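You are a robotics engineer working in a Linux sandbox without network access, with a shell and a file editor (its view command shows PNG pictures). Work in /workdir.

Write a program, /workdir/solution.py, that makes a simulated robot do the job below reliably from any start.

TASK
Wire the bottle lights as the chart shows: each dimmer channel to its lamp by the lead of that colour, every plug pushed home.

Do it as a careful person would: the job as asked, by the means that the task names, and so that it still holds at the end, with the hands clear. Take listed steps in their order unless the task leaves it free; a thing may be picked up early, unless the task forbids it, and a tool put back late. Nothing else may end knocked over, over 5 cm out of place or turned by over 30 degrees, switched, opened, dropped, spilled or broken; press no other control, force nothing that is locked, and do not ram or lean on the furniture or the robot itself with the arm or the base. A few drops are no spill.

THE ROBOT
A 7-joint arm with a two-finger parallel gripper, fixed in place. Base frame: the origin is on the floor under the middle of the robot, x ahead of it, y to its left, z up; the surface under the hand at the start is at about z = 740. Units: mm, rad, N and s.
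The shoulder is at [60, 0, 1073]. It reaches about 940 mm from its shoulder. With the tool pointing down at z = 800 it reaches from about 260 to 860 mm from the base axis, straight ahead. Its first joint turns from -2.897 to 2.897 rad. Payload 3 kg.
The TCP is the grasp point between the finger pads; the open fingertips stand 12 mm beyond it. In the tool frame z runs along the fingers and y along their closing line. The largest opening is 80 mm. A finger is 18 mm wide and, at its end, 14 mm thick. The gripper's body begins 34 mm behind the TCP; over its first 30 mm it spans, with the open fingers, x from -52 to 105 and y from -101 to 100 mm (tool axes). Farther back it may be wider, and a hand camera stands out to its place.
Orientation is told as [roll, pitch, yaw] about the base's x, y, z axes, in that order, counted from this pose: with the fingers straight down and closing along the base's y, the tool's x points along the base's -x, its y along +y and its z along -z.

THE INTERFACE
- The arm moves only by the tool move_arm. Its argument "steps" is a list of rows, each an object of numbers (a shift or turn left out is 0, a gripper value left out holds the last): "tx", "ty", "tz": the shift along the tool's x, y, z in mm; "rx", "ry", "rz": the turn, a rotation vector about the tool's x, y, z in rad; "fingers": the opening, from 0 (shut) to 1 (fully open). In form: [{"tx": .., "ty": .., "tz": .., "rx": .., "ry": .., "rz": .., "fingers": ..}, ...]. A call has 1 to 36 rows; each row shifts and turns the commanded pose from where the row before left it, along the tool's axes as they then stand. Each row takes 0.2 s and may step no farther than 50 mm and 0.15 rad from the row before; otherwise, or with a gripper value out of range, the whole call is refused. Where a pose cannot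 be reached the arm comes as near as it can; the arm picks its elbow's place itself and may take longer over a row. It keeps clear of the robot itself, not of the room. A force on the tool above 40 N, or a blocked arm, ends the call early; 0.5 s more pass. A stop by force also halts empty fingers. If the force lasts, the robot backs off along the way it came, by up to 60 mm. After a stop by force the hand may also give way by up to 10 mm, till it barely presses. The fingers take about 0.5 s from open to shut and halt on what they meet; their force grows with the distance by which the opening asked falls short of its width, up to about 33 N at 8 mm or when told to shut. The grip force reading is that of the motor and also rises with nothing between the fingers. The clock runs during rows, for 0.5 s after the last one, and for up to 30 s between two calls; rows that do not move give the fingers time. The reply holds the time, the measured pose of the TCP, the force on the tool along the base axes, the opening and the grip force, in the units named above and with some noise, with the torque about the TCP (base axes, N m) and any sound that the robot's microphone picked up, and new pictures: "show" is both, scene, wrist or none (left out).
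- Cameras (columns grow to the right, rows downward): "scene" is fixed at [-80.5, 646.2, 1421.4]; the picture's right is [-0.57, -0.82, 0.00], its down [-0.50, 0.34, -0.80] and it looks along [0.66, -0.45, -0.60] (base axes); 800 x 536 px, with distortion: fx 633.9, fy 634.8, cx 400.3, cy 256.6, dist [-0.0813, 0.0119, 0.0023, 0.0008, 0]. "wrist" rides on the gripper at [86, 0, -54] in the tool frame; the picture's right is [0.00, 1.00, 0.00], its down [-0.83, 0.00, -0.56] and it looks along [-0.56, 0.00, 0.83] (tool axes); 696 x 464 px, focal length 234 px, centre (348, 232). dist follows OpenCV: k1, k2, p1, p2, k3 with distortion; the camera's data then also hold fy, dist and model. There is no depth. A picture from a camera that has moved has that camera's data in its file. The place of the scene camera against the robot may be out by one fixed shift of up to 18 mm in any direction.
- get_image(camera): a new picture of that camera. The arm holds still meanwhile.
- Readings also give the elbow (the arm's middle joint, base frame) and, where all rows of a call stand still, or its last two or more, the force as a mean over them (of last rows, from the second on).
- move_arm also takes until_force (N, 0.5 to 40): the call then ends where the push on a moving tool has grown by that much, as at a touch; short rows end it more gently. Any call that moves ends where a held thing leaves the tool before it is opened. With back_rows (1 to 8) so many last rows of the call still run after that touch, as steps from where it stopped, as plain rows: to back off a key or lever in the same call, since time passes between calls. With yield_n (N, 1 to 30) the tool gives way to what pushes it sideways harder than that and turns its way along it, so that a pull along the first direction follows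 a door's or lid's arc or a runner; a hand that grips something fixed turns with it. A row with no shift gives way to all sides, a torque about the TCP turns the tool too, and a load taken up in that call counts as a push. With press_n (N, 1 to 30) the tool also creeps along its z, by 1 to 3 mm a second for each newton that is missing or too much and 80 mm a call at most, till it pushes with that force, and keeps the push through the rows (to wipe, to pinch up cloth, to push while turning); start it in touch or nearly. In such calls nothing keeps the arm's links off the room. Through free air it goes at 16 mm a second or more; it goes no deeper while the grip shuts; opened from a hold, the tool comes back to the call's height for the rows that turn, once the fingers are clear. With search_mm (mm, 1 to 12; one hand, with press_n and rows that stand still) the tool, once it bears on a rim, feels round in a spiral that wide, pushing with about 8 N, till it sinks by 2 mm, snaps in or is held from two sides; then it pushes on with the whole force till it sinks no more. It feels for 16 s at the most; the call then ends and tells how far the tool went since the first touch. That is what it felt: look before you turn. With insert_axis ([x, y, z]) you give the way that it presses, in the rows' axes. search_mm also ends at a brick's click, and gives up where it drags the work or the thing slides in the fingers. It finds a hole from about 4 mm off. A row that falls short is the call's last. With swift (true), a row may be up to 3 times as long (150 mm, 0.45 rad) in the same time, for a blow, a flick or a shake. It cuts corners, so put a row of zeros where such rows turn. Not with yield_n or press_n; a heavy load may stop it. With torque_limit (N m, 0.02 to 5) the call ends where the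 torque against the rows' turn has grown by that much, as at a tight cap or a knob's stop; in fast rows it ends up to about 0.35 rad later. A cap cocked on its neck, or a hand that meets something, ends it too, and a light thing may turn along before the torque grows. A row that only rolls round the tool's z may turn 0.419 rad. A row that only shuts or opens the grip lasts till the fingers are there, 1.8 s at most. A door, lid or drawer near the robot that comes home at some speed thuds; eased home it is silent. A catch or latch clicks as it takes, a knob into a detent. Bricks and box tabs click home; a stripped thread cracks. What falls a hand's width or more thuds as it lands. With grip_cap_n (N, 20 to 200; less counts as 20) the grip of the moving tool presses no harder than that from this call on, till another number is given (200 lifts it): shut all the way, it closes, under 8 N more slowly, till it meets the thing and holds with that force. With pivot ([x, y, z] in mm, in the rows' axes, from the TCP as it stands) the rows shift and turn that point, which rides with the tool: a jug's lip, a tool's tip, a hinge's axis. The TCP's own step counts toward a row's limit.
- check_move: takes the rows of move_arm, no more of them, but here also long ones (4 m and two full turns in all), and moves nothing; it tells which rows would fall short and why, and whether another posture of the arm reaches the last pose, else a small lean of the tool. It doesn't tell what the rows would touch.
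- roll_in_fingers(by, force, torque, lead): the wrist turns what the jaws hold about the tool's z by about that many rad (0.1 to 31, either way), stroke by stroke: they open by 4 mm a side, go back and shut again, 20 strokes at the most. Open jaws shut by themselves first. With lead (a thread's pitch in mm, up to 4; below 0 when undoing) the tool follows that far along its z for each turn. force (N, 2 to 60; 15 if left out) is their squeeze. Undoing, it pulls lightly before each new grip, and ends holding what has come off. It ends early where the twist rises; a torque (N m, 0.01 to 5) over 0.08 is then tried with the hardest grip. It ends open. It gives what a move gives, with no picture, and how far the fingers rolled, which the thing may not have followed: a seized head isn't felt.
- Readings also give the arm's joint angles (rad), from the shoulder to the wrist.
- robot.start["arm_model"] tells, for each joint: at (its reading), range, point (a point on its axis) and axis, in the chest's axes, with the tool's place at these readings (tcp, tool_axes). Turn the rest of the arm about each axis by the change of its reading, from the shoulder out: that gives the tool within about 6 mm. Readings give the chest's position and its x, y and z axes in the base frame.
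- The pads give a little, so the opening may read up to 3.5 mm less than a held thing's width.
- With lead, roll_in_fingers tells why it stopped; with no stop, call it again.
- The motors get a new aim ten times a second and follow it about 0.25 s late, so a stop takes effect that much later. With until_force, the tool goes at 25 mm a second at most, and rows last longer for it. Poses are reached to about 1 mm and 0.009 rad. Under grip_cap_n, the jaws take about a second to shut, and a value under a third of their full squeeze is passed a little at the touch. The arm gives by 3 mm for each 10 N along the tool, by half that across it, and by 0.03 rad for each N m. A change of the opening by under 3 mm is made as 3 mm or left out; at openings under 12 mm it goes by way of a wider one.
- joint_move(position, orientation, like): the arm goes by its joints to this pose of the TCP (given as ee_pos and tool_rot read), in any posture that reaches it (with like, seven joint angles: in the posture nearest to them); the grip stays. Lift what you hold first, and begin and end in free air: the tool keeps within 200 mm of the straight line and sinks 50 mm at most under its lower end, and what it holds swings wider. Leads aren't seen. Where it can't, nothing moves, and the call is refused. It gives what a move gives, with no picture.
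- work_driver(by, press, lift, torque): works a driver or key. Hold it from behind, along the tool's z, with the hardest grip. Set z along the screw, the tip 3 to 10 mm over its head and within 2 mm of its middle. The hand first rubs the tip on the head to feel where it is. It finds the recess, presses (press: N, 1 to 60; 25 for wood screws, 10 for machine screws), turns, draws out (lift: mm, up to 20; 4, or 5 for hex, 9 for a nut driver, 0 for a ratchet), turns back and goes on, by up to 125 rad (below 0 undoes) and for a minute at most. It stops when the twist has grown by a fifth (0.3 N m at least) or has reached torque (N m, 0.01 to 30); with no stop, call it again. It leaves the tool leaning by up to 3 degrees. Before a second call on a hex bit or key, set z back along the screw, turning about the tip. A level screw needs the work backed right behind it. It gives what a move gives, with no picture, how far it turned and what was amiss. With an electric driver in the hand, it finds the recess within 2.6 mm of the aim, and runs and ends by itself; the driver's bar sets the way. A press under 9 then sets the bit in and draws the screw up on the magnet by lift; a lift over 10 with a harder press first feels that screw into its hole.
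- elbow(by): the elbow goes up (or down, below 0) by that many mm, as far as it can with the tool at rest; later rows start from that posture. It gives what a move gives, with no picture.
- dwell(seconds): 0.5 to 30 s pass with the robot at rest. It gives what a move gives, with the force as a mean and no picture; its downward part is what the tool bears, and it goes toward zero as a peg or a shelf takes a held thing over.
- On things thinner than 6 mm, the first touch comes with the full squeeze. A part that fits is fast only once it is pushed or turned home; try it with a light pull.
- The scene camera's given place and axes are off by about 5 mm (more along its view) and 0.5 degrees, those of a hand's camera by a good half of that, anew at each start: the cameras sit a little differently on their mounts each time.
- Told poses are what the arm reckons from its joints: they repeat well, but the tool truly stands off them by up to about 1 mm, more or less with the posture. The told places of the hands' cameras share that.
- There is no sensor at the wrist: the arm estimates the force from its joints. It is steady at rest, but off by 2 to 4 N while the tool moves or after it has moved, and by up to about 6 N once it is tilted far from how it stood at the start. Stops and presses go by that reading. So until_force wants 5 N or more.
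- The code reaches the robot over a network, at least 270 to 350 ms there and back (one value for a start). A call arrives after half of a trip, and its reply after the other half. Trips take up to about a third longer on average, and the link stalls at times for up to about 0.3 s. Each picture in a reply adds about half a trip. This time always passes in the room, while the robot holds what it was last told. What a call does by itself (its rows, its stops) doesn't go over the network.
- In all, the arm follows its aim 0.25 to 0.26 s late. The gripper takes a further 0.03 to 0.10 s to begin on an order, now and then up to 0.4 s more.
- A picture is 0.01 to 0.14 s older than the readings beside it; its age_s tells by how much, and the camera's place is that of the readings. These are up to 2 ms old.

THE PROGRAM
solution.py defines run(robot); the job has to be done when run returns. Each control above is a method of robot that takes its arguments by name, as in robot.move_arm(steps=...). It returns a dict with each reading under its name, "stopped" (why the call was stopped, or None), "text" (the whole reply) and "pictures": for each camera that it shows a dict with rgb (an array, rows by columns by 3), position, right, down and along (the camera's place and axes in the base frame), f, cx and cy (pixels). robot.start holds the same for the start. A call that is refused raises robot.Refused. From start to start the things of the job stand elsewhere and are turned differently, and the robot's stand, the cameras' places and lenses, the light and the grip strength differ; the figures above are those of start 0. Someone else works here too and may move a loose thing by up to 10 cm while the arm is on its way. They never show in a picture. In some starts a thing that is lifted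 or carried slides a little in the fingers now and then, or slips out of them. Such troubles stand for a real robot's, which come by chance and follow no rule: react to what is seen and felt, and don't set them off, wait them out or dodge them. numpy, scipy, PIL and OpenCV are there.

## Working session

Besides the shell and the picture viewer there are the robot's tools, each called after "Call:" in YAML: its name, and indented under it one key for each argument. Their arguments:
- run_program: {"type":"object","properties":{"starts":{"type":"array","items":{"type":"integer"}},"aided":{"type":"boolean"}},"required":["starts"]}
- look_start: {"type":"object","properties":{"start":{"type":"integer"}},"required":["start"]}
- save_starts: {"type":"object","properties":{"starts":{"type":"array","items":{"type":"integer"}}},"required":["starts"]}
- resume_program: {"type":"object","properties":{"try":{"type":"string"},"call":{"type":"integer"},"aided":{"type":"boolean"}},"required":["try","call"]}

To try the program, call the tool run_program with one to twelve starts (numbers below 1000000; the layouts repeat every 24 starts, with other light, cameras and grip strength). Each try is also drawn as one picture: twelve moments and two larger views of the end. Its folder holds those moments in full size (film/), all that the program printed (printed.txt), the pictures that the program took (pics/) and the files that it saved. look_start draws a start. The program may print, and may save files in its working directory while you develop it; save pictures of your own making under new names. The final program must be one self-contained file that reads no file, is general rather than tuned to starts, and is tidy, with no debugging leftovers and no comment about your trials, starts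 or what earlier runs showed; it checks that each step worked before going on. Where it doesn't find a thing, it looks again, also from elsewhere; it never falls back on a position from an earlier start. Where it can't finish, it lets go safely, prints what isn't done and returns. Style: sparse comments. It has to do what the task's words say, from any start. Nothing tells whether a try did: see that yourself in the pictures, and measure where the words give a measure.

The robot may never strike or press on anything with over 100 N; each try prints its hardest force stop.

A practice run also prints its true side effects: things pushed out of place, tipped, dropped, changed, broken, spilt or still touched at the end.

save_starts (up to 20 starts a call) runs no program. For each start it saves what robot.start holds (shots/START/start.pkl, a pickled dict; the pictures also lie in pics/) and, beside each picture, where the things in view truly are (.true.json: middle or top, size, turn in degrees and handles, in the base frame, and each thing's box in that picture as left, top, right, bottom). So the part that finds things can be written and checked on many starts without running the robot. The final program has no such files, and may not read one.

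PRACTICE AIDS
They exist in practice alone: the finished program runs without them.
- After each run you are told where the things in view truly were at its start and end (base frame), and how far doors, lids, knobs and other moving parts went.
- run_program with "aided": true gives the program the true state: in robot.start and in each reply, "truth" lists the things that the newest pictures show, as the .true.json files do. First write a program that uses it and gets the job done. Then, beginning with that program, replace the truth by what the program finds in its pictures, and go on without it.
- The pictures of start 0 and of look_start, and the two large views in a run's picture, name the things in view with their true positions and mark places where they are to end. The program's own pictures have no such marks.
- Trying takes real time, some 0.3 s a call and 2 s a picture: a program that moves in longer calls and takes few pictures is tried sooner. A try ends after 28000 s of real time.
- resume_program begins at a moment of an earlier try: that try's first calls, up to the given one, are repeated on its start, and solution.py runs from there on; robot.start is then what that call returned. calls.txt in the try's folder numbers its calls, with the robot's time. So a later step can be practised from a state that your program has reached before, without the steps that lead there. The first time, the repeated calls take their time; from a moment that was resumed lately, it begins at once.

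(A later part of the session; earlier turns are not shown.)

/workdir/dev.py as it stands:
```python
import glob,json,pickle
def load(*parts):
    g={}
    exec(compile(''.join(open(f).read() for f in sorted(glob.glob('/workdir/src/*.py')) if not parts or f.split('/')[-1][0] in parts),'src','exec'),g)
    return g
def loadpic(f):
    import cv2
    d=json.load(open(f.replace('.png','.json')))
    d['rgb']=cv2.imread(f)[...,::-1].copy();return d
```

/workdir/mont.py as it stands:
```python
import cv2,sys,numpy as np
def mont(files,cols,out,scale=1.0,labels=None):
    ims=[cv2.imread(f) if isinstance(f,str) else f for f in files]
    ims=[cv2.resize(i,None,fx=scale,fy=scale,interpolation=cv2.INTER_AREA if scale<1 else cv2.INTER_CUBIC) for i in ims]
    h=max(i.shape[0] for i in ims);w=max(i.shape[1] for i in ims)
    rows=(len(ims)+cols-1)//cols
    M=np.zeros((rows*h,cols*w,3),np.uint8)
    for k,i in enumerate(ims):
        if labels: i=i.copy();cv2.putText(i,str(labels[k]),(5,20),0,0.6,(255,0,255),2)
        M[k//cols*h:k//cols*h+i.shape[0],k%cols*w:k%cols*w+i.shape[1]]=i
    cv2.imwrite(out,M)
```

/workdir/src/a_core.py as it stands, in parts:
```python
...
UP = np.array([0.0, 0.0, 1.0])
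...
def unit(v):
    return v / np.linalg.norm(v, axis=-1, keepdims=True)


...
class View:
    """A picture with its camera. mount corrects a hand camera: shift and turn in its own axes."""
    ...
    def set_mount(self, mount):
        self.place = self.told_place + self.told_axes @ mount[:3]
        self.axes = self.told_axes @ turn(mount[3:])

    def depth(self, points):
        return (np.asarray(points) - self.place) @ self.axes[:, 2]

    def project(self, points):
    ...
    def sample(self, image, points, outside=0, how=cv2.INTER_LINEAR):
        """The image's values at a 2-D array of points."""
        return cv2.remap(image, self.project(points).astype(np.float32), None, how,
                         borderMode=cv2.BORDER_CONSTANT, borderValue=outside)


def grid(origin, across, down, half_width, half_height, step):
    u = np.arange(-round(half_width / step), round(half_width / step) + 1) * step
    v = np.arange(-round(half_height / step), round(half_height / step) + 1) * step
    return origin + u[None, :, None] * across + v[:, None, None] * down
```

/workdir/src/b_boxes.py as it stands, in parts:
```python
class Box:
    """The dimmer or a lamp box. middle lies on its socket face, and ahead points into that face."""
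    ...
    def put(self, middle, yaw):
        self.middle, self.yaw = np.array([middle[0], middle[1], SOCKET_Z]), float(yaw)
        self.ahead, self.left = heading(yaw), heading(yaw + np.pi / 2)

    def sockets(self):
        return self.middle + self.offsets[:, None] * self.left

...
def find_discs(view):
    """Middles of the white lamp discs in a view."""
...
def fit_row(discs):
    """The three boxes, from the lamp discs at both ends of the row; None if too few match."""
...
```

Call:
run_program:
  starts: [0,3,4,6,11,14,15,19,20,21,22,17]
  aided: true

```text
start 0: the program ran to its end; ended at 28 s after 11 calls; force stops 0; side effects: none; picture: runs/009_start0/film.png
truly, at the start (base frame, mm): red lead middle [541.0, 2.0, 743.0]; red plug middle [618.0, 83.0, 747.0], turned -61.0 degrees; red plug middle [650.0, 26.0, 747.0], turned -61.0 degrees; yellow lead middle [366.0, 392.0, 744.0]; yellow plug middle [469.0, 434.0, 748.0], turned -85.0 degrees; yellow plug middle [475.0, 368.0, 747.0], turned -85.0 degrees; blue lead middle [480.0, 287.0, 743.0]; blue plug middle [560.0, 365.0, 747.0], turned -64.0 degrees; blue plug middle [590.0, 305.0, 747.0], turned -64.0 degrees; white lead middle [701.0, -84.0, 743.0]; white plug middle [746.0, 17.0, 747.0], turned -41.0 degrees; white plug middle [796.0, -27.0, 747.0], turned -41.0 degrees; green lead middle [381.0, 457.0, 744.0]; green plug middle [451.0, 544.0, 747.0], turned -55.0 degrees; green plug middle [488.0, 490.0, 747.0], turned -56.0 degrees; orange lead middle [533.0, 94.0, 743.0]
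truly, at the end (base frame, mm): red lead middle [541.0, 2.0, 743.0]; red plug middle [618.0, 83.0, 747.0], turned -61.0 degrees; red plug middle [650.0, 26.0, 747.0], turned -61.0 degrees; yellow lead middle [366.0, 392.0, 744.0]; yellow plug middle [469.0, 434.0, 748.0], turned -85.0 degrees; yellow plug middle [475.0, 368.0, 747.0], turned -85.0 degrees; blue lead middle [480.0, 287.0, 743.0]; blue plug middle [560.0, 365.0, 747.0], turned -64.0 degrees; blue plug middle [590.0, 305.0, 747.0], turned -64.0 degrees; white lead middle [701.0, -84.0, 743.0]; green lead middle [381.0, 457.0, 744.0]; green plug middle [451.0, 544.0, 747.0], turned -55.0 degrees; green plug middle [488.0, 490.0, 747.0], turned -56.0 degrees; orange lead middle [533.0, 94.0, 743.0]; peach bottle plinth middle [588.0, 526.0, 776.0], turned -60.0 degrees; light dimmer middle [718.0, 301.0, 776.0], turned -60.0 degrees
[679.73110475 278.82667916 776.        ] 0.5177818586126866

start 3: the program ran to its end; ended at 29 s after 11 calls; force stops 0; side effects: none; picture: runs/009_start3/film.png
truly, at the start (base frame, mm): red lead middle [510.0, 414.0, 743.0]; red plug middle [465.0, 516.0, 747.0], turned 7.0 degrees; red plug middle [530.0, 523.0, 747.0], turned 7.0 degrees; yellow lead middle [91.0, 507.0, 746.0]; yellow plug middle [117.0, 612.0, 748.0], turned -29.0 degrees; yellow plug middle [173.0, 586.0, 748.0], turned -34.0 degrees; blue lead middle [170.0, 553.0, 743.0]; blue plug middle [203.0, 659.0, 747.0], turned -35.0 degrees; blue plug middle [259.0, 623.0, 747.0], turned -35.0 degrees; white lead middle [637.0, 353.0, 743.0]; white plug middle [596.0, 457.0, 747.0], turned 4.0 degrees; white plug middle [662.0, 462.0, 747.0], turned 4.0 degrees; green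 lead middle [45.0, 539.0, 743.0]; green plug middle [-14.0, 630.0, 747.0], turned 10.0 degrees; green plug middle [50.0, 654.0, 747.0], turned 15.0 degrees; orange lead middle [349.0, 498.0, 743.0]
truly, at the end (base frame, mm): red lead middle [510.0, 414.0, 743.0]; red plug middle [465.0, 516.0, 747.0], turned 7.0 degrees; red plug middle [530.0, 523.0, 747.0], turned 7.0 degrees; yellow lead middle [91.0, 507.0, 746.0]; yellow plug middle [117.0, 612.0, 748.0], turned -29.0 degrees; yellow plug middle [173.0, 586.0, 748.0], turned -34.0 degrees; blue lead middle [170.0, 553.0, 743.0]; blue plug middle [203.0, 659.0, 747.0], turned -35.0 degrees; blue plug middle [259.0, 623.0, 747.0], turned -35.0 degrees; white lead middle [637.0, 353.0, 743.0]; white plug middle [596.0, 457.0, 747.0], turned 4.0 degrees; white plug middle [662.0, 462.0, 747.0], turned 4.0 degrees; green lead middle [45.0, 539.0, 743.0]; green plug middle [-14.0, 630.0, 747.0], turned 10.0 degrees; green plug middle [50.0, 654.0, 747.0], turned 15.0 degrees; orange lead middle [349.0, 498.0, 743.0]
[353.97211994 671.09683566 776.        ] 1.312132386702449

start 4: the program ran to its end; ended at 28 s after 11 calls; force stops 0; side effects: none; picture: runs/009_start4/film.png
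truly, at the start (base frame, mm): red lead middle [514.0, -126.0, 743.0]; red plug middle [560.0, -25.0, 747.0], turned -42.0 degrees; red plug middle [609.0, -68.0, 747.0], turned -42.0 degrees; yellow lead middle [344.0, 257.0, 743.0]; yellow plug middle [427.0, 332.0, 747.0], turned -65.0 degrees; yellow plug middle [455.0, 272.0, 747.0], turned -65.0 degrees; blue lead middle [409.0, 118.0, 743.0]; blue plug middle [480.0, 204.0, 747.0], turned -57.0 degrees; blue plug middle [516.0, 148.0, 747.0], turned -57.0 degrees; white lead middle [636.0, -229.0, 743.0]; white plug middle [690.0, -132.0, 747.0], turned -46.0 degrees; white plug middle [735.0, -179.0, 747.0], turned -46.0 degrees; green lead middle [307.0, 384.0, 743.0]; green plug middle [371.0, 476.0, 747.0], turned -52.0 degrees; green plug middle [412.0, 423.0, 747.0], turned -52.0 degrees; orange lead middle [483.0, 80.0, 743.0]
truly, at the end (base frame, mm): red lead middle [514.0, -126.0, 743.0]; red plug middle [560.0, -25.0, 747.0], turned -42.0 degrees; red plug middle [609.0, -68.0, 747.0], turned -42.0 degrees; yellow lead middle [344.0, 257.0, 743.0]; yellow plug middle [427.0, 332.0, 747.0], turned -65.0 degrees; yellow plug middle [455.0, 272.0, 747.0], turned -65.0 degrees; blue lead middle [409.0, 118.0, 743.0]; blue plug middle [480.0, 204.0, 747.0], turned -57.0 degrees; blue plug middle [516.0, 148.0, 747.0], turned -57.0 degrees; white lead middle [636.0, -229.0, 743.0]; white plug middle [690.0, -132.0, 747.0], turned -46.0 degrees; white plug middle [735.0, -179.0, 747.0], turned -46.0 degrees; green lead middle [307.0, 384.0, 743.0]; green plug middle [371.0, 476.0, 747.0], turned -52.0 degrees; green plug middle [412.0, 423.0, 747.0], turned -52.0 degrees; orange lead middle [483.0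, 80.0, 743.0]
[624.25421483 178.6982818  776.        ] 0.5160340910978656

start 6: the program ran to its end; ended at 28 s after 11 calls; force stops 0; side effects: none; picture: runs/009_start6/film.png
truly, at the start (base frame, mm): red lead middle [624.0, 80.0, 743.0]; red plug middle [700.0, 162.0, 747.0], turned -60.0 degrees; red plug middle [733.0, 105.0, 747.0], turned -60.0 degrees; yellow lead middle [382.0, 347.0, 743.0]; yellow plug middle [439.0, 443.0, 747.0], turned -48.0 degrees; yellow plug middle [483.0, 394.0, 747.0], turned -48.0 degrees; blue lead middle [488.0, 301.0, 743.0]; blue plug middle [567.0, 380.0, 747.0], turned -62.0 degrees; blue plug middle [597.0, 321.0, 747.0], turned -62.0 degrees; white lead middle [646.0, -25.0, 743.0]; white plug middle [745.0, 25.0, 747.0], turned -80.0 degrees; white plug middle [756.0, -40.0, 747.0], turned -80.0 degrees; green lead middle [346.0, 593.0, 743.0]; green plug middle [442.0, 649.0, 747.0], turned -77.0 degrees; green plug middle [457.0, 585.0, 747.0], turned -77.0 degrees; orange lead middle [525.0, 164.0, 743.0]
truly, at the end (base frame, mm): red lead middle [624.0, 80.0, 743.0]; red plug middle [700.0, 162.0, 747.0], turned -60.0 degrees; red plug middle [733.0, 105.0, 747.0], turned -60.0 degrees; yellow lead middle [382.0, 347.0, 743.0]; yellow plug middle [439.0, 443.0, 747.0], turned -48.0 degrees; yellow plug middle [483.0, 394.0, 747.0], turned -48.0 degrees; blue lead middle [488.0, 301.0, 743.0]; blue plug middle [567.0, 380.0, 747.0], turned -62.0 degrees; blue plug middle [597.0, 321.0, 747.0], turned -62.0 degrees; white lead middle [646.0, -25.0, 743.0]; white plug middle [745.0, 25.0, 747.0], turned -80.0 degrees; white plug middle [756.0, -40.0, 747.0], turned -80.0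 degrees; green lead middle [346.0, 593.0, 743.0]; green plug middle [442.0, 649.0, 747.0], turned -77.0 degrees; green plug middle [457.0, 585.0, 747.0], turned -77.0 degrees; orange lead middle [525.0, 164.0, 743.0]
[670.91402501 322.27904499 776.        ] 0.5229002026642384

start 11: the program ran to its end; ended at 28 s after 11 calls; force stops 0; side effects: none; picture: runs/009_start11/film.png
truly, at the start (base frame, mm): red lead middle [583.0, 4.0, 743.0]; red plug middle [666.0, 79.0, 747.0], turned -65.0 degrees; red plug middle [694.0, 19.0, 747.0], turned -65.0 degrees; yellow lead middle [411.0, 276.0, 744.0]; yellow plug middle [433.0, 390.0, 747.0], turned -25.0 degrees; yellow plug middle [492.0, 348.0, 747.0], turned -31.0 degrees; blue lead middle [484.0, 290.0, 743.0]; blue plug middle [566.0, 365.0, 747.0], turned -64.0 degrees; blue plug middle [593.0, 308.0, 747.0], turned -65.0 degrees; white lead middle [714.0, -151.0, 743.0]; white plug middle [758.0, -48.0, 747.0], turned -41.0 degrees; white plug middle [808.0, -91.0, 747.0], turned -41.0 degrees; green lead middle [267.0, 437.0, 741.0]; green plug middle [372.0, 474.0, 747.0], turned -88.0 degrees; green plug middle [375.0, 408.0, 747.0], turned -88.0 degrees; orange lead middle [577.0, 105.0, 743.0]
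truly, at the end (base frame, mm): red lead middle [583.0, 4.0, 743.0]; red plug middle [666.0, 79.0, 747.0], turned -65.0 degrees; red plug middle [694.0, 19.0, 747.0], turned -65.0 degrees; yellow lead middle [411.0, 276.0, 744.0]; yellow plug middle [433.0, 390.0, 747.0], turned -25.0 degrees; yellow plug middle [492.0, 348.0, 747.0], turned -31.0 degrees; blue lead middle [484.0, 290.0, 743.0]; blue plug middle [566.0, 365.0, 747.0], turned -64.0 degrees; blue plug middle [593.0, 308.0, 747.0], turned -65.0 degrees; white lead middle [714.0, -151.0, 743.0]; white plug middle [758.0, -48.0, 747.0], turned -41.0 degrees; white plug middle [808.0, -91.0, 747.0], turned -41.0 degrees; green lead middle [267.0, 437.0, 741.0]; green plug middle [372.0, 474.0, 747.0], turned -88.0 degrees; green plug middle [375.0, 408.0, 747.0], turned -88.0 degrees; orange lead middle [577.0, 105.0, 743.0]
[674.85404238 273.2023727  776.        ] 0.5307734972029068

start 14: the program ran to its end; ended at 28 s after 11 calls; force stops 0; side effects: none; picture: runs/009_start14/film.png
truly, at the start (base frame, mm): red lead middle [565.0, -84.0, 743.0]; red plug middle [603.0, 20.0, 748.0], turned -37.0 degrees; red plug middle [658.0, -19.0, 747.0], turned -38.0 degrees; yellow lead middle [386.0, 289.0, 743.0]; yellow plug middle [461.0, 371.0, 747.0], turned -59.0 degrees; yellow plug middle [495.0, 314.0, 747.0], turned -59.0 degrees; blue lead middle [457.0, 172.0, 743.0]; blue plug middle [551.0, 232.0, 747.0], turned -75.0 degrees; blue plug middle [568.0, 168.0, 747.0], turned -75.0 degrees; white lead middle [682.0, -217.0, 743.0]; white plug middle [708.0, -108.0, 747.0], turned -30.0 degrees; white plug middle [765.0, -141.0, 747.0], turned -30.0 degrees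; green lead middle [360.0, 425.0, 743.0]; green plug middle [423.0, 517.0, 747.0], turned -51.0 degrees; green plug middle [464.0, 466.0, 747.0], turned -51.0 degrees; orange lead middle [617.0, 0.0, 743.0]
truly, at the end (base frame, mm): red lead middle [565.0, -84.0, 743.0]; red plug middle [603.0, 20.0, 748.0], turned -37.0 degrees; red plug middle [658.0, -19.0, 747.0], turned -38.0 degrees; yellow lead middle [386.0, 289.0, 743.0]; yellow plug middle [461.0, 371.0, 747.0], turned -59.0 degrees; yellow plug middle [495.0, 314.0, 747.0], turned -59.0 degrees; blue lead middle [457.0, 172.0, 743.0]; blue plug middle [551.0, 232.0, 747.0], turned -75.0 degrees; blue plug middle [568.0, 168.0, 747.0], turned -75.0 degrees; white lead middle [682.0, -217.0, 743.0]; white plug middle [708.0, -108.0, 747.0], turned -30.0 degrees; white plug middle [765.0, -141.0, 747.0], turned -30.0 degrees; green lead middle [360.0, 425.0, 743.0]; green plug middle [423.0, 517.0, 747.0], turned -51.0 degrees; green plug middle [464.0, 466.0, 747.0], turned -51.0 degrees; orange lead middle [617.0, 0.0, 743.0]
[671.02677355 224.58449798 776.        ] 0.5275847325007673

start 15: the program ran to its end; ended at 29 s after 11 calls; force stops 0; side effects: none; picture: runs/009_start15/film.png
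truly, at the start (base frame, mm): red lead middle [501.0, 380.0, 744.0]; red plug middle [577.0, 471.0, 747.0], turned -53.0 degrees; red plug middle [597.0, 414.0, 747.0], turned -47.0 degrees; yellow lead middle [166.0, 462.0, 744.0]; yellow plug middle [184.0, 568.0, 747.0], turned -30.0 degrees; yellow plug middle [246.0, 544.0, 747.0], turned -30.0 degrees; blue lead middle [298.0, 467.0, 743.0]; blue plug middle [308.0, 578.0, 747.0], turned -23.0 degrees; blue plug middle [368.0, 552.0, 747.0], turned -23.0 degrees; white lead middle [730.0, 330.0, 743.0]; white plug middle [683.0, 431.0, 747.0], turned 8.0 degrees; white plug middle [749.0, 440.0, 747.0], turned 8.0 degrees; green lead middle [87.0, 399.0, 741.0]; green plug middle [57.0, 507.0, 747.0], turned -2.0 degrees; green plug middle [127.0, 502.0, 748.0], turned 0.0 degrees; orange lead middle [434.0, 377.0, 744.0]
truly, at the end (base frame, mm): red lead middle [501.0, 380.0, 744.0]; red plug middle [577.0, 471.0, 747.0], turned -53.0 degrees; red plug middle [597.0, 414.0, 747.0], turned -47.0 degrees; yellow lead middle [166.0, 462.0, 744.0]; yellow plug middle [184.0, 568.0, 747.0], turned -30.0 degrees; yellow plug middle [246.0, 544.0, 747.0], turned -30.0 degrees; blue lead middle [298.0, 467.0, 743.0]; blue plug middle [308.0, 578.0, 747.0], turned -23.0 degrees; blue plug middle [368.0, 552.0, 747.0], turned -23.0 degrees; white lead middle [730.0, 330.0, 743.0]; white plug middle [683.0, 431.0, 747.0], turned 8.0 degrees; white plug middle [749.0, 440.0, 747.0], turned 8.0 degrees; green lead middle [87.0, 399.0, 741.0]; green plug middle [57.0, 507.0, 747.0], turned -2.0 degrees; green plug middle [127.0, 502.0, 748.0], turned 0.0 degrees; orange lead middle [434.0, 377.0, 744.0]
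[428.8718273  603.31824949 776.        ] 1.3094703461723942

start 19: the program ran to its end; ended at 30 s after 11 calls; force stops 0; side effects: none; picture: runs/009_start19/film.png
truly, at the start (base frame, mm): red lead middle [463.0, 303.0, 743.0]; red plug middle [505.0, 407.0, 747.0], turned -39.0 degrees; red plug middle [556.0, 365.0, 747.0], turned -39.0 degrees; yellow lead middle [126.0, 410.0, 744.0]; yellow plug middle [182.0, 507.0, 747.0], turned -45.0 degrees; yellow plug middle [225.0, 461.0, 747.0], turned -47.0 degrees; blue lead middle [288.0, 433.0, 744.0]; blue plug middle [249.0, 542.0, 747.0], turned -10.0 degrees; blue plug middle [314.0, 531.0, 747.0], turned -9.0 degrees; white lead middle [639.0, 321.0, 743.0]; white plug middle [664.0, 430.0, 747.0], turned -30.0 degrees; white plug middle [721.0, 396.0, 747.0], turned -30.0 degrees; green lead middle [65.0, 450.0, 744.0]; green plug middle [39.0, 557.0, 747.0], turned 1.0 degrees; green plug middle [89.0, 556.0, 747.0], turned 2.0 degrees; orange lead middle [307.0, 392.0, 743.0]
truly, at the end (base frame, mm): red lead middle [463.0, 303.0, 743.0]; red plug middle [505.0, 407.0, 747.0], turned -39.0 degrees; red plug middle [556.0, 365.0, 747.0], turned -39.0 degrees; yellow lead middle [126.0, 410.0, 744.0]; yellow plug middle [182.0, 507.0, 747.0], turned -45.0 degrees; yellow plug middle [225.0, 461.0, 747.0], turned -47.0 degrees; blue lead middle [288.0, 433.0, 744.0]; blue plug middle [249.0, 542.0, 747.0], turned -10.0 degrees; blue plug middle [314.0, 531.0, 747.0], turned -9.0 degrees; white lead middle [639.0, 321.0, 743.0]; white plug middle [664.0, 430.0, 747.0], turned -30.0 degrees; white plug middle [721.0, 396.0, 747.0], turned -30.0 degrees; green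 lead middle [65.0, 450.0, 744.0]; green plug middle [39.0, 557.0, 747.0], turned 1.0 degrees; green plug middle [89.0, 556.0, 747.0], turned 2.0 degrees; orange lead middle [307.0, 392.0, 743.0]
[383.74073864 569.74668922 776.        ] 1.3037025270010263

start 20: the program ran to its end; ended at 29 s after 11 calls; force stops 0; side effects: none; picture: runs/009_start20/film.png
truly, at the start (base frame, mm): red lead middle [411.0, 333.0, 743.0]; red plug middle [447.0, 438.0, 747.0], turned -36.0 degrees; red plug middle [500.0, 399.0, 747.0], turned -36.0 degrees; yellow lead middle [118.0, 414.0, 743.0]; yellow plug middle [119.0, 526.0, 747.0], turned -18.0 degrees; yellow plug middle [182.0, 506.0, 747.0], turned -18.0 degrees; blue lead middle [213.0, 456.0, 743.0]; blue plug middle [218.0, 569.0, 747.0], turned -24.0 degrees; blue plug middle [279.0, 542.0, 747.0], turned -24.0 degrees; white lead middle [559.0, 326.0, 743.0]; white plug middle [607.0, 427.0, 747.0], turned -43.0 degrees; white plug middle [655.0, 382.0, 747.0], turned -43.0 degrees; green lead middle [44.0, 486.0, 743.0]; green plug middle [18.0, 595.0, 747.0], turned -4.0 degrees; green plug middle [84.0, 590.0, 747.0], turned -4.0 degrees; orange lead middle [316.0, 414.0, 743.0]
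truly, at the end (base frame, mm): red lead middle [411.0, 333.0, 743.0]; red plug middle [447.0, 438.0, 747.0], turned -36.0 degrees; red plug middle [500.0, 399.0, 747.0], turned -36.0 degrees; yellow lead middle [118.0, 414.0, 743.0]; yellow plug middle [119.0, 526.0, 747.0], turned -18.0 degrees; yellow plug middle [182.0, 506.0, 747.0], turned -18.0 degrees; blue lead middle [213.0, 456.0, 743.0]; blue plug middle [218.0, 569.0, 747.0], turned -24.0 degrees; blue plug middle [279.0, 542.0, 747.0], turned -24.0 degrees; white lead middle [559.0, 326.0, 743.0]; white plug middle [607.0, 427.0, 747.0], turned -43.0 degrees; white plug middle [655.0, 382.0, 747.0], turned -43.0 degrees; green lead middle [44.0, 486.0, 743.0]; green plug middle [18.0, 595.0, 747.0], turned -4.0 degrees; green plug middle [84.0, 590.0, 747.0], turned -4.0 degrees; orange lead middle [316.0, 414.0, 743.0]
[353.58138865 604.95198399 776.        ] 1.3037025270010263

start 21: the program ran to its end; ended at 28 s after 11 calls; force stops 0; side effects: none; picture: runs/009_start21/film.png
truly, at the start (base frame, mm): red lead middle [530.0, 338.0, 745.0]; red plug middle [465.0, 423.0, 747.0], turned 19.0 degrees; red plug middle [522.0, 452.0, 747.0], turned 16.0 degrees; yellow lead middle [105.0, 417.0, 745.0]; yellow plug middle [83.0, 512.0, 748.0], turned -153.0 degrees; yellow plug middle [135.0, 518.0, 747.0], turned 153.0 degrees; blue lead middle [255.0, 461.0, 743.0]; blue plug middle [235.0, 571.0, 747.0], turned -5.0 degrees; blue plug middle [299.0, 562.0, 747.0], turned -8.0 degrees; white lead middle [547.0, 301.0, 745.0]; white plug middle [578.0, 408.0, 748.0], turned -31.0 degrees; white plug middle [630.0, 375.0, 747.0], turned -36.0 degrees; green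 lead middle [22.0, 475.0, 743.0]; green plug middle [4.0, 585.0, 747.0], turned -8.0 degrees; green plug middle [70.0, 576.0, 747.0], turned -8.0 degrees; orange lead middle [394.0, 393.0, 743.0]
truly, at the end (base frame, mm): red lead middle [530.0, 338.0, 745.0]; red plug middle [465.0, 423.0, 747.0], turned 19.0 degrees; red plug middle [522.0, 452.0, 747.0], turned 16.0 degrees; yellow lead middle [105.0, 417.0, 745.0]; yellow plug middle [83.0, 512.0, 748.0], turned -153.0 degrees; yellow plug middle [135.0, 518.0, 747.0], turned 153.0 degrees; blue lead middle [255.0, 461.0, 743.0]; blue plug middle [235.0, 571.0, 747.0], turned -5.0 degrees; blue plug middle [299.0, 562.0, 747.0], turned -8.0 degrees; white lead middle [547.0, 301.0, 745.0]; white plug middle [578.0, 408.0, 748.0], turned -31.0 degrees; white plug middle [630.0, 375.0, 747.0], turned -36.0 degrees; green lead middle [22.0, 475.0, 743.0]; green plug middle [4.0, 585.0, 747.0], turned -8.0 degrees; green plug middle [70.0, 576.0, 747.0], turned -8.0 degrees; orange lead middle [394.0, 393.0, 743.0]
[350.11818147 609.87446151 776.        ] 1.309891820253122

start 22: the program ran to its end; ended at 28 s after 11 calls; force stops 0; side effects: none; picture: runs/009_start22/film.png
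truly, at the start (base frame, mm): red lead middle [565.0, 9.0, 744.0]; red plug middle [654.0, 76.0, 747.0], turned -70.0 degrees; red plug middle [676.0, 15.0, 747.0], turned -71.0 degrees; yellow lead middle [393.0, 334.0, 743.0]; yellow plug middle [477.0, 408.0, 747.0], turned -66.0 degrees; yellow plug middle [504.0, 347.0, 747.0], turned -66.0 degrees; blue lead middle [499.0, 246.0, 743.0]; blue plug middle [575.0, 328.0, 747.0], turned -60.0 degrees; blue plug middle [608.0, 271.0, 747.0], turned -60.0 degrees; white lead middle [632.0, -2.0, 743.0]; white plug middle [720.0, 67.0, 747.0], turned -69.0 degrees; white plug middle [744.0, 6.0, 747.0], turned -69.0 degrees; green lead middle [366.0, 473.0, 743.0]; green plug middle [427.0, 567.0, 747.0], turned -50.0 degrees; green plug middle [469.0, 517.0, 747.0], turned -50.0 degrees; orange lead middle [491.0, 156.0, 743.0]
truly, at the end (base frame, mm): red lead middle [565.0, 9.0, 744.0]; red plug middle [654.0, 76.0, 747.0], turned -70.0 degrees; red plug middle [676.0, 15.0, 747.0], turned -71.0 degrees; yellow lead middle [393.0, 334.0, 743.0]; yellow plug middle [477.0, 408.0, 747.0], turned -66.0 degrees; yellow plug middle [504.0, 347.0, 747.0], turned -66.0 degrees; blue lead middle [499.0, 246.0, 743.0]; blue plug middle [575.0, 328.0, 747.0], turned -60.0 degrees; blue plug middle [608.0, 271.0, 747.0], turned -60.0 degrees; white lead middle [632.0, -2.0, 743.0]; green lead middle [366.0, 473.0, 743.0]; green plug middle [427.0, 567.0, 747.0], turned -50.0 degrees; green plug middle [469.0, 517.0, 747.0], turned -50.0 degrees; orange lead middle [491.0, 156.0, 743.0]; orange plug middle [591.0, 207.0, 747.0], turned -80.0 degrees; orange plug middle [602.0, 142.0, 747.0], turned -81.0 degrees
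[674.93783491 280.19445238 776.        ] 0.5173593383040387

start 17: the program ran to its end; ended at 29 s after 11 calls; force stops 0; side effects: none; picture: runs/009_start17/film.png
truly, at the start (base frame, mm): red lead middle [516.0, 320.0, 743.0]; red plug middle [498.0, 430.0, 747.0], turned -8.0 degrees; red plug middle [563.0, 421.0, 747.0], turned -8.0 degrees; yellow lead middle [170.0, 369.0, 743.0]; yellow plug middle [142.0, 477.0, 747.0], turned -2.0 degrees; yellow plug middle [207.0, 474.0, 747.0], turned -2.0 degrees; blue lead middle [286.0, 424.0, 743.0]; blue plug middle [259.0, 532.0, 747.0], turned -3.0 degrees; blue plug middle [325.0, 528.0, 747.0], turned -3.0 degrees; white lead middle [660.0, 211.0, 741.0]; white plug middle [595.0, 301.0, 747.0], turned 18.0 degrees; white plug middle [657.0, 322.0, 747.0], turned 18.0 degrees; green lead middle [123.0, 477.0, 743.0]; green plug middle [118.0, 561.0, 747.0], turned 15.0 degrees; green plug middle [182.0, 577.0, 747.0], turned 15.0 degrees; orange lead middle [375.0, 372.0, 743.0]
truly, at the end (base frame, mm): red lead middle [516.0, 320.0, 743.0]; red plug middle [498.0, 430.0, 747.0], turned -8.0 degrees; red plug middle [563.0, 421.0, 747.0], turned -8.0 degrees; yellow lead middle [170.0, 369.0, 743.0]; yellow plug middle [142.0, 477.0, 747.0], turned -2.0 degrees; yellow plug middle [207.0, 474.0, 747.0], turned -2.0 degrees; blue lead middle [286.0, 424.0, 743.0]; blue plug middle [259.0, 532.0, 747.0], turned -3.0 degrees; blue plug middle [325.0, 528.0, 747.0], turned -3.0 degrees; white lead middle [660.0, 211.0, 741.0]; white plug middle [595.0, 301.0, 747.0], turned 18.0 degrees; white plug middle [657.0, 322.0, 747.0], turned 18.0 degrees; green lead middle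 [123.0, 477.0, 743.0]; green plug middle [118.0, 561.0, 747.0], turned 15.0 degrees; green plug middle [182.0, 577.0, 747.0], turned 15.0 degrees; orange lead middle [375.0, 372.0, 743.0]
[392.54608746 573.64376997 776.        ] 1.3083369269686203
```

```bash
cd /workdir; ls runs; ls runs/*start21 runs/*start21/pics
```

```text
002_start1
004_start0
005_start0
006_start0
007_start0
009_start0
009_start11
009_start14
009_start15
009_start17
009_start19
009_start20
009_start21
009_start22
009_start3
009_start4
009_start6
runs/009_start21:
calls.txt
film
film.png
pics
printed.txt
solution.py
truth.json

runs/009_start21/pics:
000_scene.json
000_scene.png
000_wrist.json
000_wrist.png
001_wrist.json
001_wrist.png
002_wrist.json
002_wrist.png
004_wrist.json
004_wrist.png
005_wrist.json
005_wrist.png
006_wrist.json
006_wrist.png
008_wrist.json
008_wrist.png
009_wrist.json
009_wrist.png
010_wrist.json
010_wrist.png
012_wrist.json
012_wrist.png
013_wrist.json
013_wrist.png
014_wrist.json
014_wrist.png
```

```bash
cd /workdir; sed -i 's/^BOX_SPACING = .*/BOX_SPACING = 260.0/' src/a_core.py; cat >> src/b_boxes.py <<'E'
def ring_template(step, scale=1.0):
    count = int(round(11.5 * scale / step))
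    r = np.hypot(*np.mgrid[-count:count + 1, -count:count + 1]) * step / scale
    ring = np.clip((9.15 - r) / 1.2 + 0.5, 0, 1) - 0.75 * np.clip((5.4 - r) / 1.2 + 0.5, 0, 1)
    return (ring - 0.25 * np.clip((3.0 - r) / 1.2 + 0.5, 0, 1)).astype(np.float32)


def find_ring(view, box, socket, reach):
    """The pixel of an empty socket's ring within reach (mm) of where it is expected, or None."""
    step = 0.4
    sight = socket - view.place
    if not 40 < np.linalg.norm(sight) < 400 or unit(sight) @ box.ahead < 0.35 or view.depth(socket) < 30:
        return None
    points = grid(socket, -box.left, -UP, 11.5 + reach, 11.5 + reach, step)
    patch = view.sample(view.gray, points, how=cv2.INTER_CUBIC)
    score = cv2.matchTemplate(patch, ring_template(step), cv2.TM_CCOEFF_NORMED)
    v, u = np.unravel_index(score.argmax(), score.shape)
    if score[v, u] < 0.78 or not (0 < v < len(score) - 1 and 0 < u < len(score) - 1):
        return None
    offset = np.array([u, v]) - (len(score) - 1) / 2
    for k, (a, b, c) in enumerate((score[v, u - 1:u + 2], score[v - 1:v + 2, u])):
        offset[k] += (a - c) / (2 * (a - 2 * b + c))
    return view.project(socket - step * (offset[0] * box.left + offset[1] * UP))


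def find_rings(views, box, reach):
    """(view, socket number, pixel) for each ring of a box that the views show."""
    found = [(view, k, find_ring(view, box, socket, reach))
             for view in views for k, socket in enumerate(box.sockets())]
    return [ring for ring in found if ring[2] is not None]


def calibrate(views, boxes):
    """Fits the hand camera's mount and the boxes' places to the socket rings. Returns the mount."""
    mount = np.zeros(6)
    for reach in (14.0, 5.0, 3.0):
        rings = [find_rings(views, box, reach) for box in boxes]
        if sum(map(len, rings)) < 20:
            return None
        first = np.concatenate([[*box.middle[:2], box.yaw] for box in boxes])

        def misses(x):
            for view in views:
                view.set_mount(x[:6])
            for box, (bx, by, yaw) in zip(boxes, x[6:].reshape(3, 3)):
                box.put((bx, by), yaw)
            seen = [view.project(box.sockets()[k]) - pixel
                    for box, found in zip(boxes, rings) for view, k, pixel in found]
            return np.concatenate(seen + [x[:3] / 8, x[3:6] / 0.015, (x[6:] - first) / np.tile([50, 50, 0.2], 3)])

        fit = least_squares(misses, np.concatenate([mount, first]), loss='soft_l1', f_scale=0.5, x_scale='jac')
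        mount, miss = fit.x[:6], np.median(np.abs(misses(fit.x)))
    return mount if miss < 1 and min(map(len, rings)) >= 3 else None


E
cat > t3.py <<'E'
from dev import *
globals().update(load('a','b'))
import time
np.set_printoptions(suppress=True,linewidth=200)
out={}
for d in sorted(glob.glob('runs/009_*')):
    V=[View(loadpic(f)) for f in sorted(glob.glob(d+'/pics/*wrist.png'))[1:]]
    t=time.time()
    boxes=fit_row(find_discs(V[0]));m0=boxes[1].middle
    m=calibrate(V[1:],boxes)
    R=[find_rings(V[1:],b,3) for b in boxes]
    e=np.array([v.project(b.sockets()[k])-p for b,r in zip(boxes,R) for v,k,p in r])
    b=boxes[1]
    print(d[9:],m[:3].round(1),(m[3:]*1000).round(1),[len(r) for r in R],e.std(0).round(2),(b.middle-m0).round(1)[:2],[(float(((x.middle-b.middle)@b.left).round(1)),float(((x.middle-b.middle)@b.ahead).round(1)),float(np.degrees(x.yaw).round(2))) for x in boxes],round(time.time()-t,1))
    V[0].set_mount(m)
    out[d]=(m,[(x.middle,x.yaw) for x in boxes])
    # finger symmetry
    v=V[-1];g=v.gray[310:400]
    g=np.abs(cv2.Sobel(np.median([x.gray for x in V[1:]],0).astype(np.float32),cv2.CV_32F,1,0))[310:440]
    c=[(g[:,100:260]*g[:,::-1][:,100+k:260+k]).sum() for k in range(-30,31)];k=np.argmax(c);k=k+(c[k-1]-c[k+1])/2/(c[k-1]-2*c[k]+c[k+1])-30
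    cam=v.told_axes;T=v.told_place+cam@np.array([0,0,1.])*0
    tcp_local=np.array([0,-86*-0.8267+ (54-10)*-0.5626, 86*0.5626+44*0.8267])
    print('     finger mid px',round(347.5-k/2,1),'predicted',v.project(T+cam@tcp_local).round(1))
pickle.dump(out,open('tmp/cal.pkl','wb'))
E
python3 t3.py
```

```text
start0 [2.8 0.2 5.6] [-0.3 -1.8 -4.5] [12, 40, 11] [0.4 0.2] [-4.9 -2.1] [(260.5, 0.5, 29.34), (0.0, 0.0, 30.01), (-260.4, 0.2, 30.57)] 1.1
     finger mid px 340.3 predicted [339.1 367.7]
start11 [2.1 0.9 1.1] [-6.2  2.3  3.3] [11, 39, 12] [0.49 0.2 ] [-0.1  3.7] [(260.5, 0.1, 29.48), (0.0, 0.0, 30.01), (-260.1, 0.4, 30.63)] 0.9
     finger mid px 342.3 predicted [341.4 356.7]
start14 [ 0.3  3.  -0.7] [-2.2 -1.1  4.1] [12, 39, 12] [0.6  0.23] [2.9 1.6] [(260.4, 0.5, 29.51), (0.0, 0.0, 30.04), (-260.0, -0.4, 30.33)] 0.8
     finger mid px 348.0 predicted [347.4 349.3]
start15 [ 0.7  0.4 -2.6] [ 5.4  5.9 -0.2] [12, 39, 12] [0.48 0.26] [-4.8 -2.6] [(260.0, 0.3, 74.41), (0.0, 0.0, 75.06), (-260.0, 0.2, 75.49)] 0.8
     finger mid px 343.3 predicted [344.1 356.1]
start17 [2.1 2.1 9.3] [ 6.8 -2.2  1.7] [12, 38, 12] [0.38 0.22] [-3.1 -6.7] [(260.7, 0.2, 74.46), (0.0, 0.0, 74.96), (-260.6, 0.6, 75.6)] 0.8
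     finger mid px 341.4 predicted [341.8 370.6]
start19 [-1.8  0.8  0.4] [ 2.5 -4.1 -2.6] [12, 39, 11] [0.45 0.22] [ 4.1 -3.8] [(260.0, 0.2, 74.36), (0.0, 0.0, 75.0), (-260.3, 0.4, 75.51)] 0.8
     finger mid px 353.0 predicted [353.  358.3]
start20 [ 0.7 -2.5 -0.9] [-2.2 -0.5 -4.2] [12, 40, 12] [0.46 0.19] [-0.3 -3.6] [(260.4, 0.0, 74.38), (0.0, 0.0, 74.98), (-260.3, 0.2, 75.51)] 1.0
     finger mid px 344.5 predicted [345.3 364.2]
start21 [-2.4 -1.3  5.8] [ 1.  -5.2  4.3] [12, 41, 11] [0.43 0.24] [ 3.3 -8.7] [(260.3, 0.5, 74.33), (0.0, 0.0, 74.94), (-260.4, 0.2, 75.6)] 0.9
     finger mid px 357.6 predicted [356.4 372.8]
start22 [-1.5 -0.7 -0.1] [-2.   0.6 -7. ] [12, 40, 12] [0.54 0.21] [-0.7 -2.8] [(260.2, 0.2, 29.53), (0.0, 0.0, 30.15), (-260.3, 0.2, 30.66)] 0.8
     finger mid px 350.9 predicted [350.6 360.4]
start3 [0.7 1.5 0.4] [-0.8 -0.8  1.8] [12, 39, 12] [0.59 0.22] [0.  0.3] [(260.0, -0.1, 74.49), (0.0, 0.0, 74.95), (-259.9, 0.5, 75.63)] 0.9
     finger mid px 343.7 predicted [345.8 355.4]
start4 [1.7 1.4 1.7] [-0.9 -4.6 -2.9] [12, 40, 11] [0.45 0.23] [ 0.3 -2.4] [(260.1, 0.1, 29.38), (0.0, 0.0, 29.99), (-260.4, 0.3, 30.62)] 0.8
     finger mid px 343.5 predicted [343.5 357.8]
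start6 [1.  4.5 0.9] [-1.4  1.6 -0.9] [11, 39, 13] [0.44 0.22] [3.4 3.6] [(260.4, 0.2, 29.56), (0.0, 0.0, 29.95), (-260.0, 0.4, 30.64)] 0.9
     finger mid px 344.3 predicted [344.2 347.6]
```

```bash
cd /workdir; cat > t4.py <<'E'
from dev import *
globals().update(load('a','b'))
np.set_printoptions(suppress=True,linewidth=200)
cal=pickle.load(open('tmp/cal.pkl','rb'))
for d in sorted(glob.glob('runs/009_*'))[:6]:
    m,bs=cal[d];boxes=[Box(i,*b) for i,b in enumerate(bs)]
    V=[View(loadpic(f),m) for f in sorted(glob.glob(d+'/pics/*wrist.png'))[2:]]
    rings=[find_rings(V,b,3) for b in boxes]
    first = np.concatenate([[*box.middle[:2], box.yaw] for box in boxes])
    for free in ([],[0],[1],[2],[3],[4],[0,1,2,3,4]):
        def misses(x):
            e=np.zeros(5);e[free]=x[15:]
            for v in V: v.set_mount(x[:6]);v.focal=np.array([233.8,233.8])*(1+e[0]);v.dist=np.array([e[1],0,0,0,0])
            for box, (bx, by, yaw) in zip(boxes, x[6:15].reshape(3, 3)): box.put((bx, by), yaw)
            return np.concatenate([v.project(b.middle+b.offsets[k]*b.left*(1+(e[2] if len(b.names)==3 else e[3]))+e[4]*UP) - p for b, f in zip(boxes, rings) for v, k, p in f])
        f=least_squares(misses,np.r_[m,first,np.zeros(len(free))],x_scale='jac')
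        print(d[9:],free,f.x[:3].round(1),(f.x[3:6]*1e3).round(1),f.x[15:].round(4),f.fun.reshape(-1,2).std(0).round(2),np.degrees(f.x[8:15:3]).round(2))
E
python3 t4.py
```

```text
start0 [] [2.8 0.1 5.7] [-1.  -1.9 -4.5] [] [0.39 0.22] [29.32 30.01 30.68]
start0 [0] [2.7 0.3 6.2] [ 0.  -1.8 -4.5] [-0.0028] [0.39 0.21] [29.35 30.   30.62]
start0 [1] [2.8 0.1 5.7] [-1.  -1.9 -4.5] [0.] [0.39 0.22] [29.32 30.01 30.68]
start0 [2] [2.8 0.3 5.2] [ 1.4 -1.7 -4.7] [-0.0131] [0.12 0.1 ] [29.96 30.   30.06]
start0 [3] [2.8 0.1 5.7] [-1.  -1.9 -4.5] [0.] [0.39 0.22] [29.32 30.01 30.68]
start0 [4] [2.8 0.2 5.6] [-0.8 -1.9 -4.5] [0.1846] [0.39 0.22] [29.33 30.   30.69]
start0 [0, 1, 2, 3, 4] [2.8 0.3 5.1] [ 1.2 -1.7 -4.7] [ 0.0007  0.0001 -0.0132  0.0003 -0.0017] [0.12 0.09] [29.96 30.01 30.07]
start11 [] [2.3 1.  1. ] [-5.6  2.   3.4] [] [0.48 0.22] [29.41 29.98 30.66]
start11 [0] [2.4 0.7 0.3] [-7.3  1.8  3.4] [0.0042] [0.46 0.23] [29.33 29.99 30.72]
start11 [1] [2.3 1.  1.2] [-5.7  2.   3.4] [-0.0008] [0.47 0.23] [29.41 29.97 30.66]
start11 [2] [2.2 1.1 0.8] [-4.5  2.2  3.3] [-0.0139] [0.21 0.15] [30.07 29.99 30.03]
start11 [3] [2.3 1.  1. ] [-5.6  2.   3.4] [-0.0011] [0.47 0.22] [29.41 29.97 30.66]
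start11 [4] [2.3 1.6 0.6] [-5.2  2.   3.3] [0.647] [0.46 0.24] [29.41 29.98 30.7 ]
start11 [0, 1, 2, 3, 4] [ 2.3  0.1 -0.4] [-8.   1.8  3.4] [ 0.0083  0.0005 -0.0148 -0.0004 -0.4341] [0.16 0.12] [29.97 30.01 30.08]
start14 [] [ 0.3  3.2 -0.6] [-2.2 -1.4  4.1] [] [0.57 0.26] [29.41 30.05 30.43]
start14 [0] [0.1 3.6 0.4] [ 0.1 -1.1  4. ] [-0.0056] [0.56 0.26] [29.48 30.05 30.36]
start14 [1] [ 0.3  3.2 -0.4] [-2.3 -1.4  4.1] [-0.0006] [0.57 0.26] [29.41 30.04 30.43]
start14 [2] [ 0.2  3.2 -0.6] [-1.9 -1.3  4. ] [-0.0143] [0.36 0.2 ] [30.07 30.06 29.81]
start14 [3] [ 0.3  3.2 -0.5] [-2.2 -1.3  4.1] [-0.0007] [0.57 0.26] [29.41 30.05 30.43]
start14 [4] [0.3 2.1 0.2] [-3.1 -1.4  4.1] [-1.2037] [0.55 0.27] [29.42 30.06 30.36]
start14 [0, 1, 2, 3, 4] [0.2 2.2 0.3] [-2.3 -1.3  4.1] [-0.0011  0.0001 -0.0144 -0.0007 -1.1318] [0.31 0.22] [30.1  30.06 29.72]
start15 [] [ 0.7  0.5 -2.5] [ 5.6  5.8 -0.2] [] [0.47 0.28] [74.35 75.06 75.57]
start15 [0] [ 0.6  0.8 -1.9] [ 7.1  6.  -0.3] [-0.0037] [0.46 0.28] [74.39 75.05 75.52]
start15 [1] [ 0.8  0.5 -2.4] [ 5.5  5.8 -0.2] [-0.0004] [0.46 0.28] [74.34 75.05 75.57]
start15 [2] [ 0.7  0.5 -2.6] [ 5.8  5.9 -0.3] [-0.0143] [0.15 0.18] [75.   75.06 74.97]
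start15 [3] [ 0.7  0.5 -2.5] [ 5.6  5.8 -0.2] [-0.0006] [0.46 0.28] [74.35 75.05 75.57]
start15 [4] [ 0.8 -0.3 -1.9] [ 4.8  5.8 -0.1] [-0.9361] [0.46 0.26] [74.35 75.06 75.51]
start15 [0, 1, 2, 3, 4] [ 0.8 -0.5 -2.1] [ 4.7  5.8 -0.2] [ 0.0009  0.0003 -0.0144 -0.0006 -1.0537] [0.11 0.17] [75.01 75.06 74.91]
start17 [] [2.1 2.2 9.4] [ 6.5 -2.3  1.8] [] [0.37 0.23] [74.38 74.96 75.63]
start17 [0] [2.  2.4 9.9] [ 7.6 -2.2  1.8] [-0.0027] [0.37 0.22] [74.42 74.96 75.58]
start17 [1] [2.1 2.1 9.3] [ 6.4 -2.3  1.8] [0.0004] [0.37 0.23] [74.38 74.97 75.63]
start17 [2] [2.1 2.3 9. ] [ 8.5 -2.2  1.6] [-0.0121] [0.11 0.13] [74.97 74.96 75.08]
start17 [3] [2.1 2.2 9.4] [ 6.5 -2.3  1.8] [0.0003] [0.37 0.23] [74.38 74.96 75.63]
start17 [4] [2.1 2.3 9.3] [ 6.6 -2.3  1.8] [0.1436] [0.37 0.23] [74.38 74.96 75.64]
start17 [0, 1, 2, 3, 4] [2.1 2.2 8.8] [ 8.2 -2.2  1.7] [ 0.0005  0.0005 -0.0122  0.0008 -0.0592] [0.1  0.13] [74.97 74.97 75.08]
start19 [] [-1.8  0.9  0.4] [ 2.3 -4.1 -2.5] [] [0.44 0.24] [74.31 74.99 75.55]
start19 [0] [-2.   1.2  1.2] [ 4.1 -3.8 -2.6] [-0.0045] [0.43 0.23] [74.37 74.99 75.47]
start19 [1] [-1.8  0.9  0.6] [ 2.2 -4.2 -2.5] [-0.0007] [0.43 0.24] [74.31 74.98 75.55]
start19 [2] [-1.7  1.   0.2] [ 3.5 -4.1 -2.7] [-0.0141] [0.1  0.13] [74.97 74.99 74.93]
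start19 [3] [-1.8  0.9  0.4] [ 2.3 -4.1 -2.5] [-0.0007] [0.43 0.24] [74.31 74.99 75.55]
start19 [4] [-1.8  0.4  0.8] [ 1.8 -4.1 -2.5] [-0.5255] [0.44 0.23] [74.32 75.   75.53]
start19 [0, 1, 2, 3, 4] [-1.6  0.3  0.5] [ 2.4 -4.2 -2.6] [ 0.0012 -0.0001 -0.0142 -0.0004 -0.6768] [0.09 0.11] [74.97 74.99 74.92]
```

```bash
cd /workdir; sed -i 's/^BOX_PITCHES = .*/BOX_PITCHES = (74.0, 36.0, 74.0)/' src/a_core.py; python3 t3.py >/dev/null; python3 -c "
from mont import *
import glob
D=sorted(glob.glob('runs/009_*'))
f=[sorted(glob.glob(d+'/pics/*wrist.png'))[-3+(i%2)] for i,d in enumerate(D)]
mont([cv2.imread(x)[:400] for x in f],3,'tmp/m0.png',0.9,[d[9:] for d in D])
"
```

```text
(no output)
```

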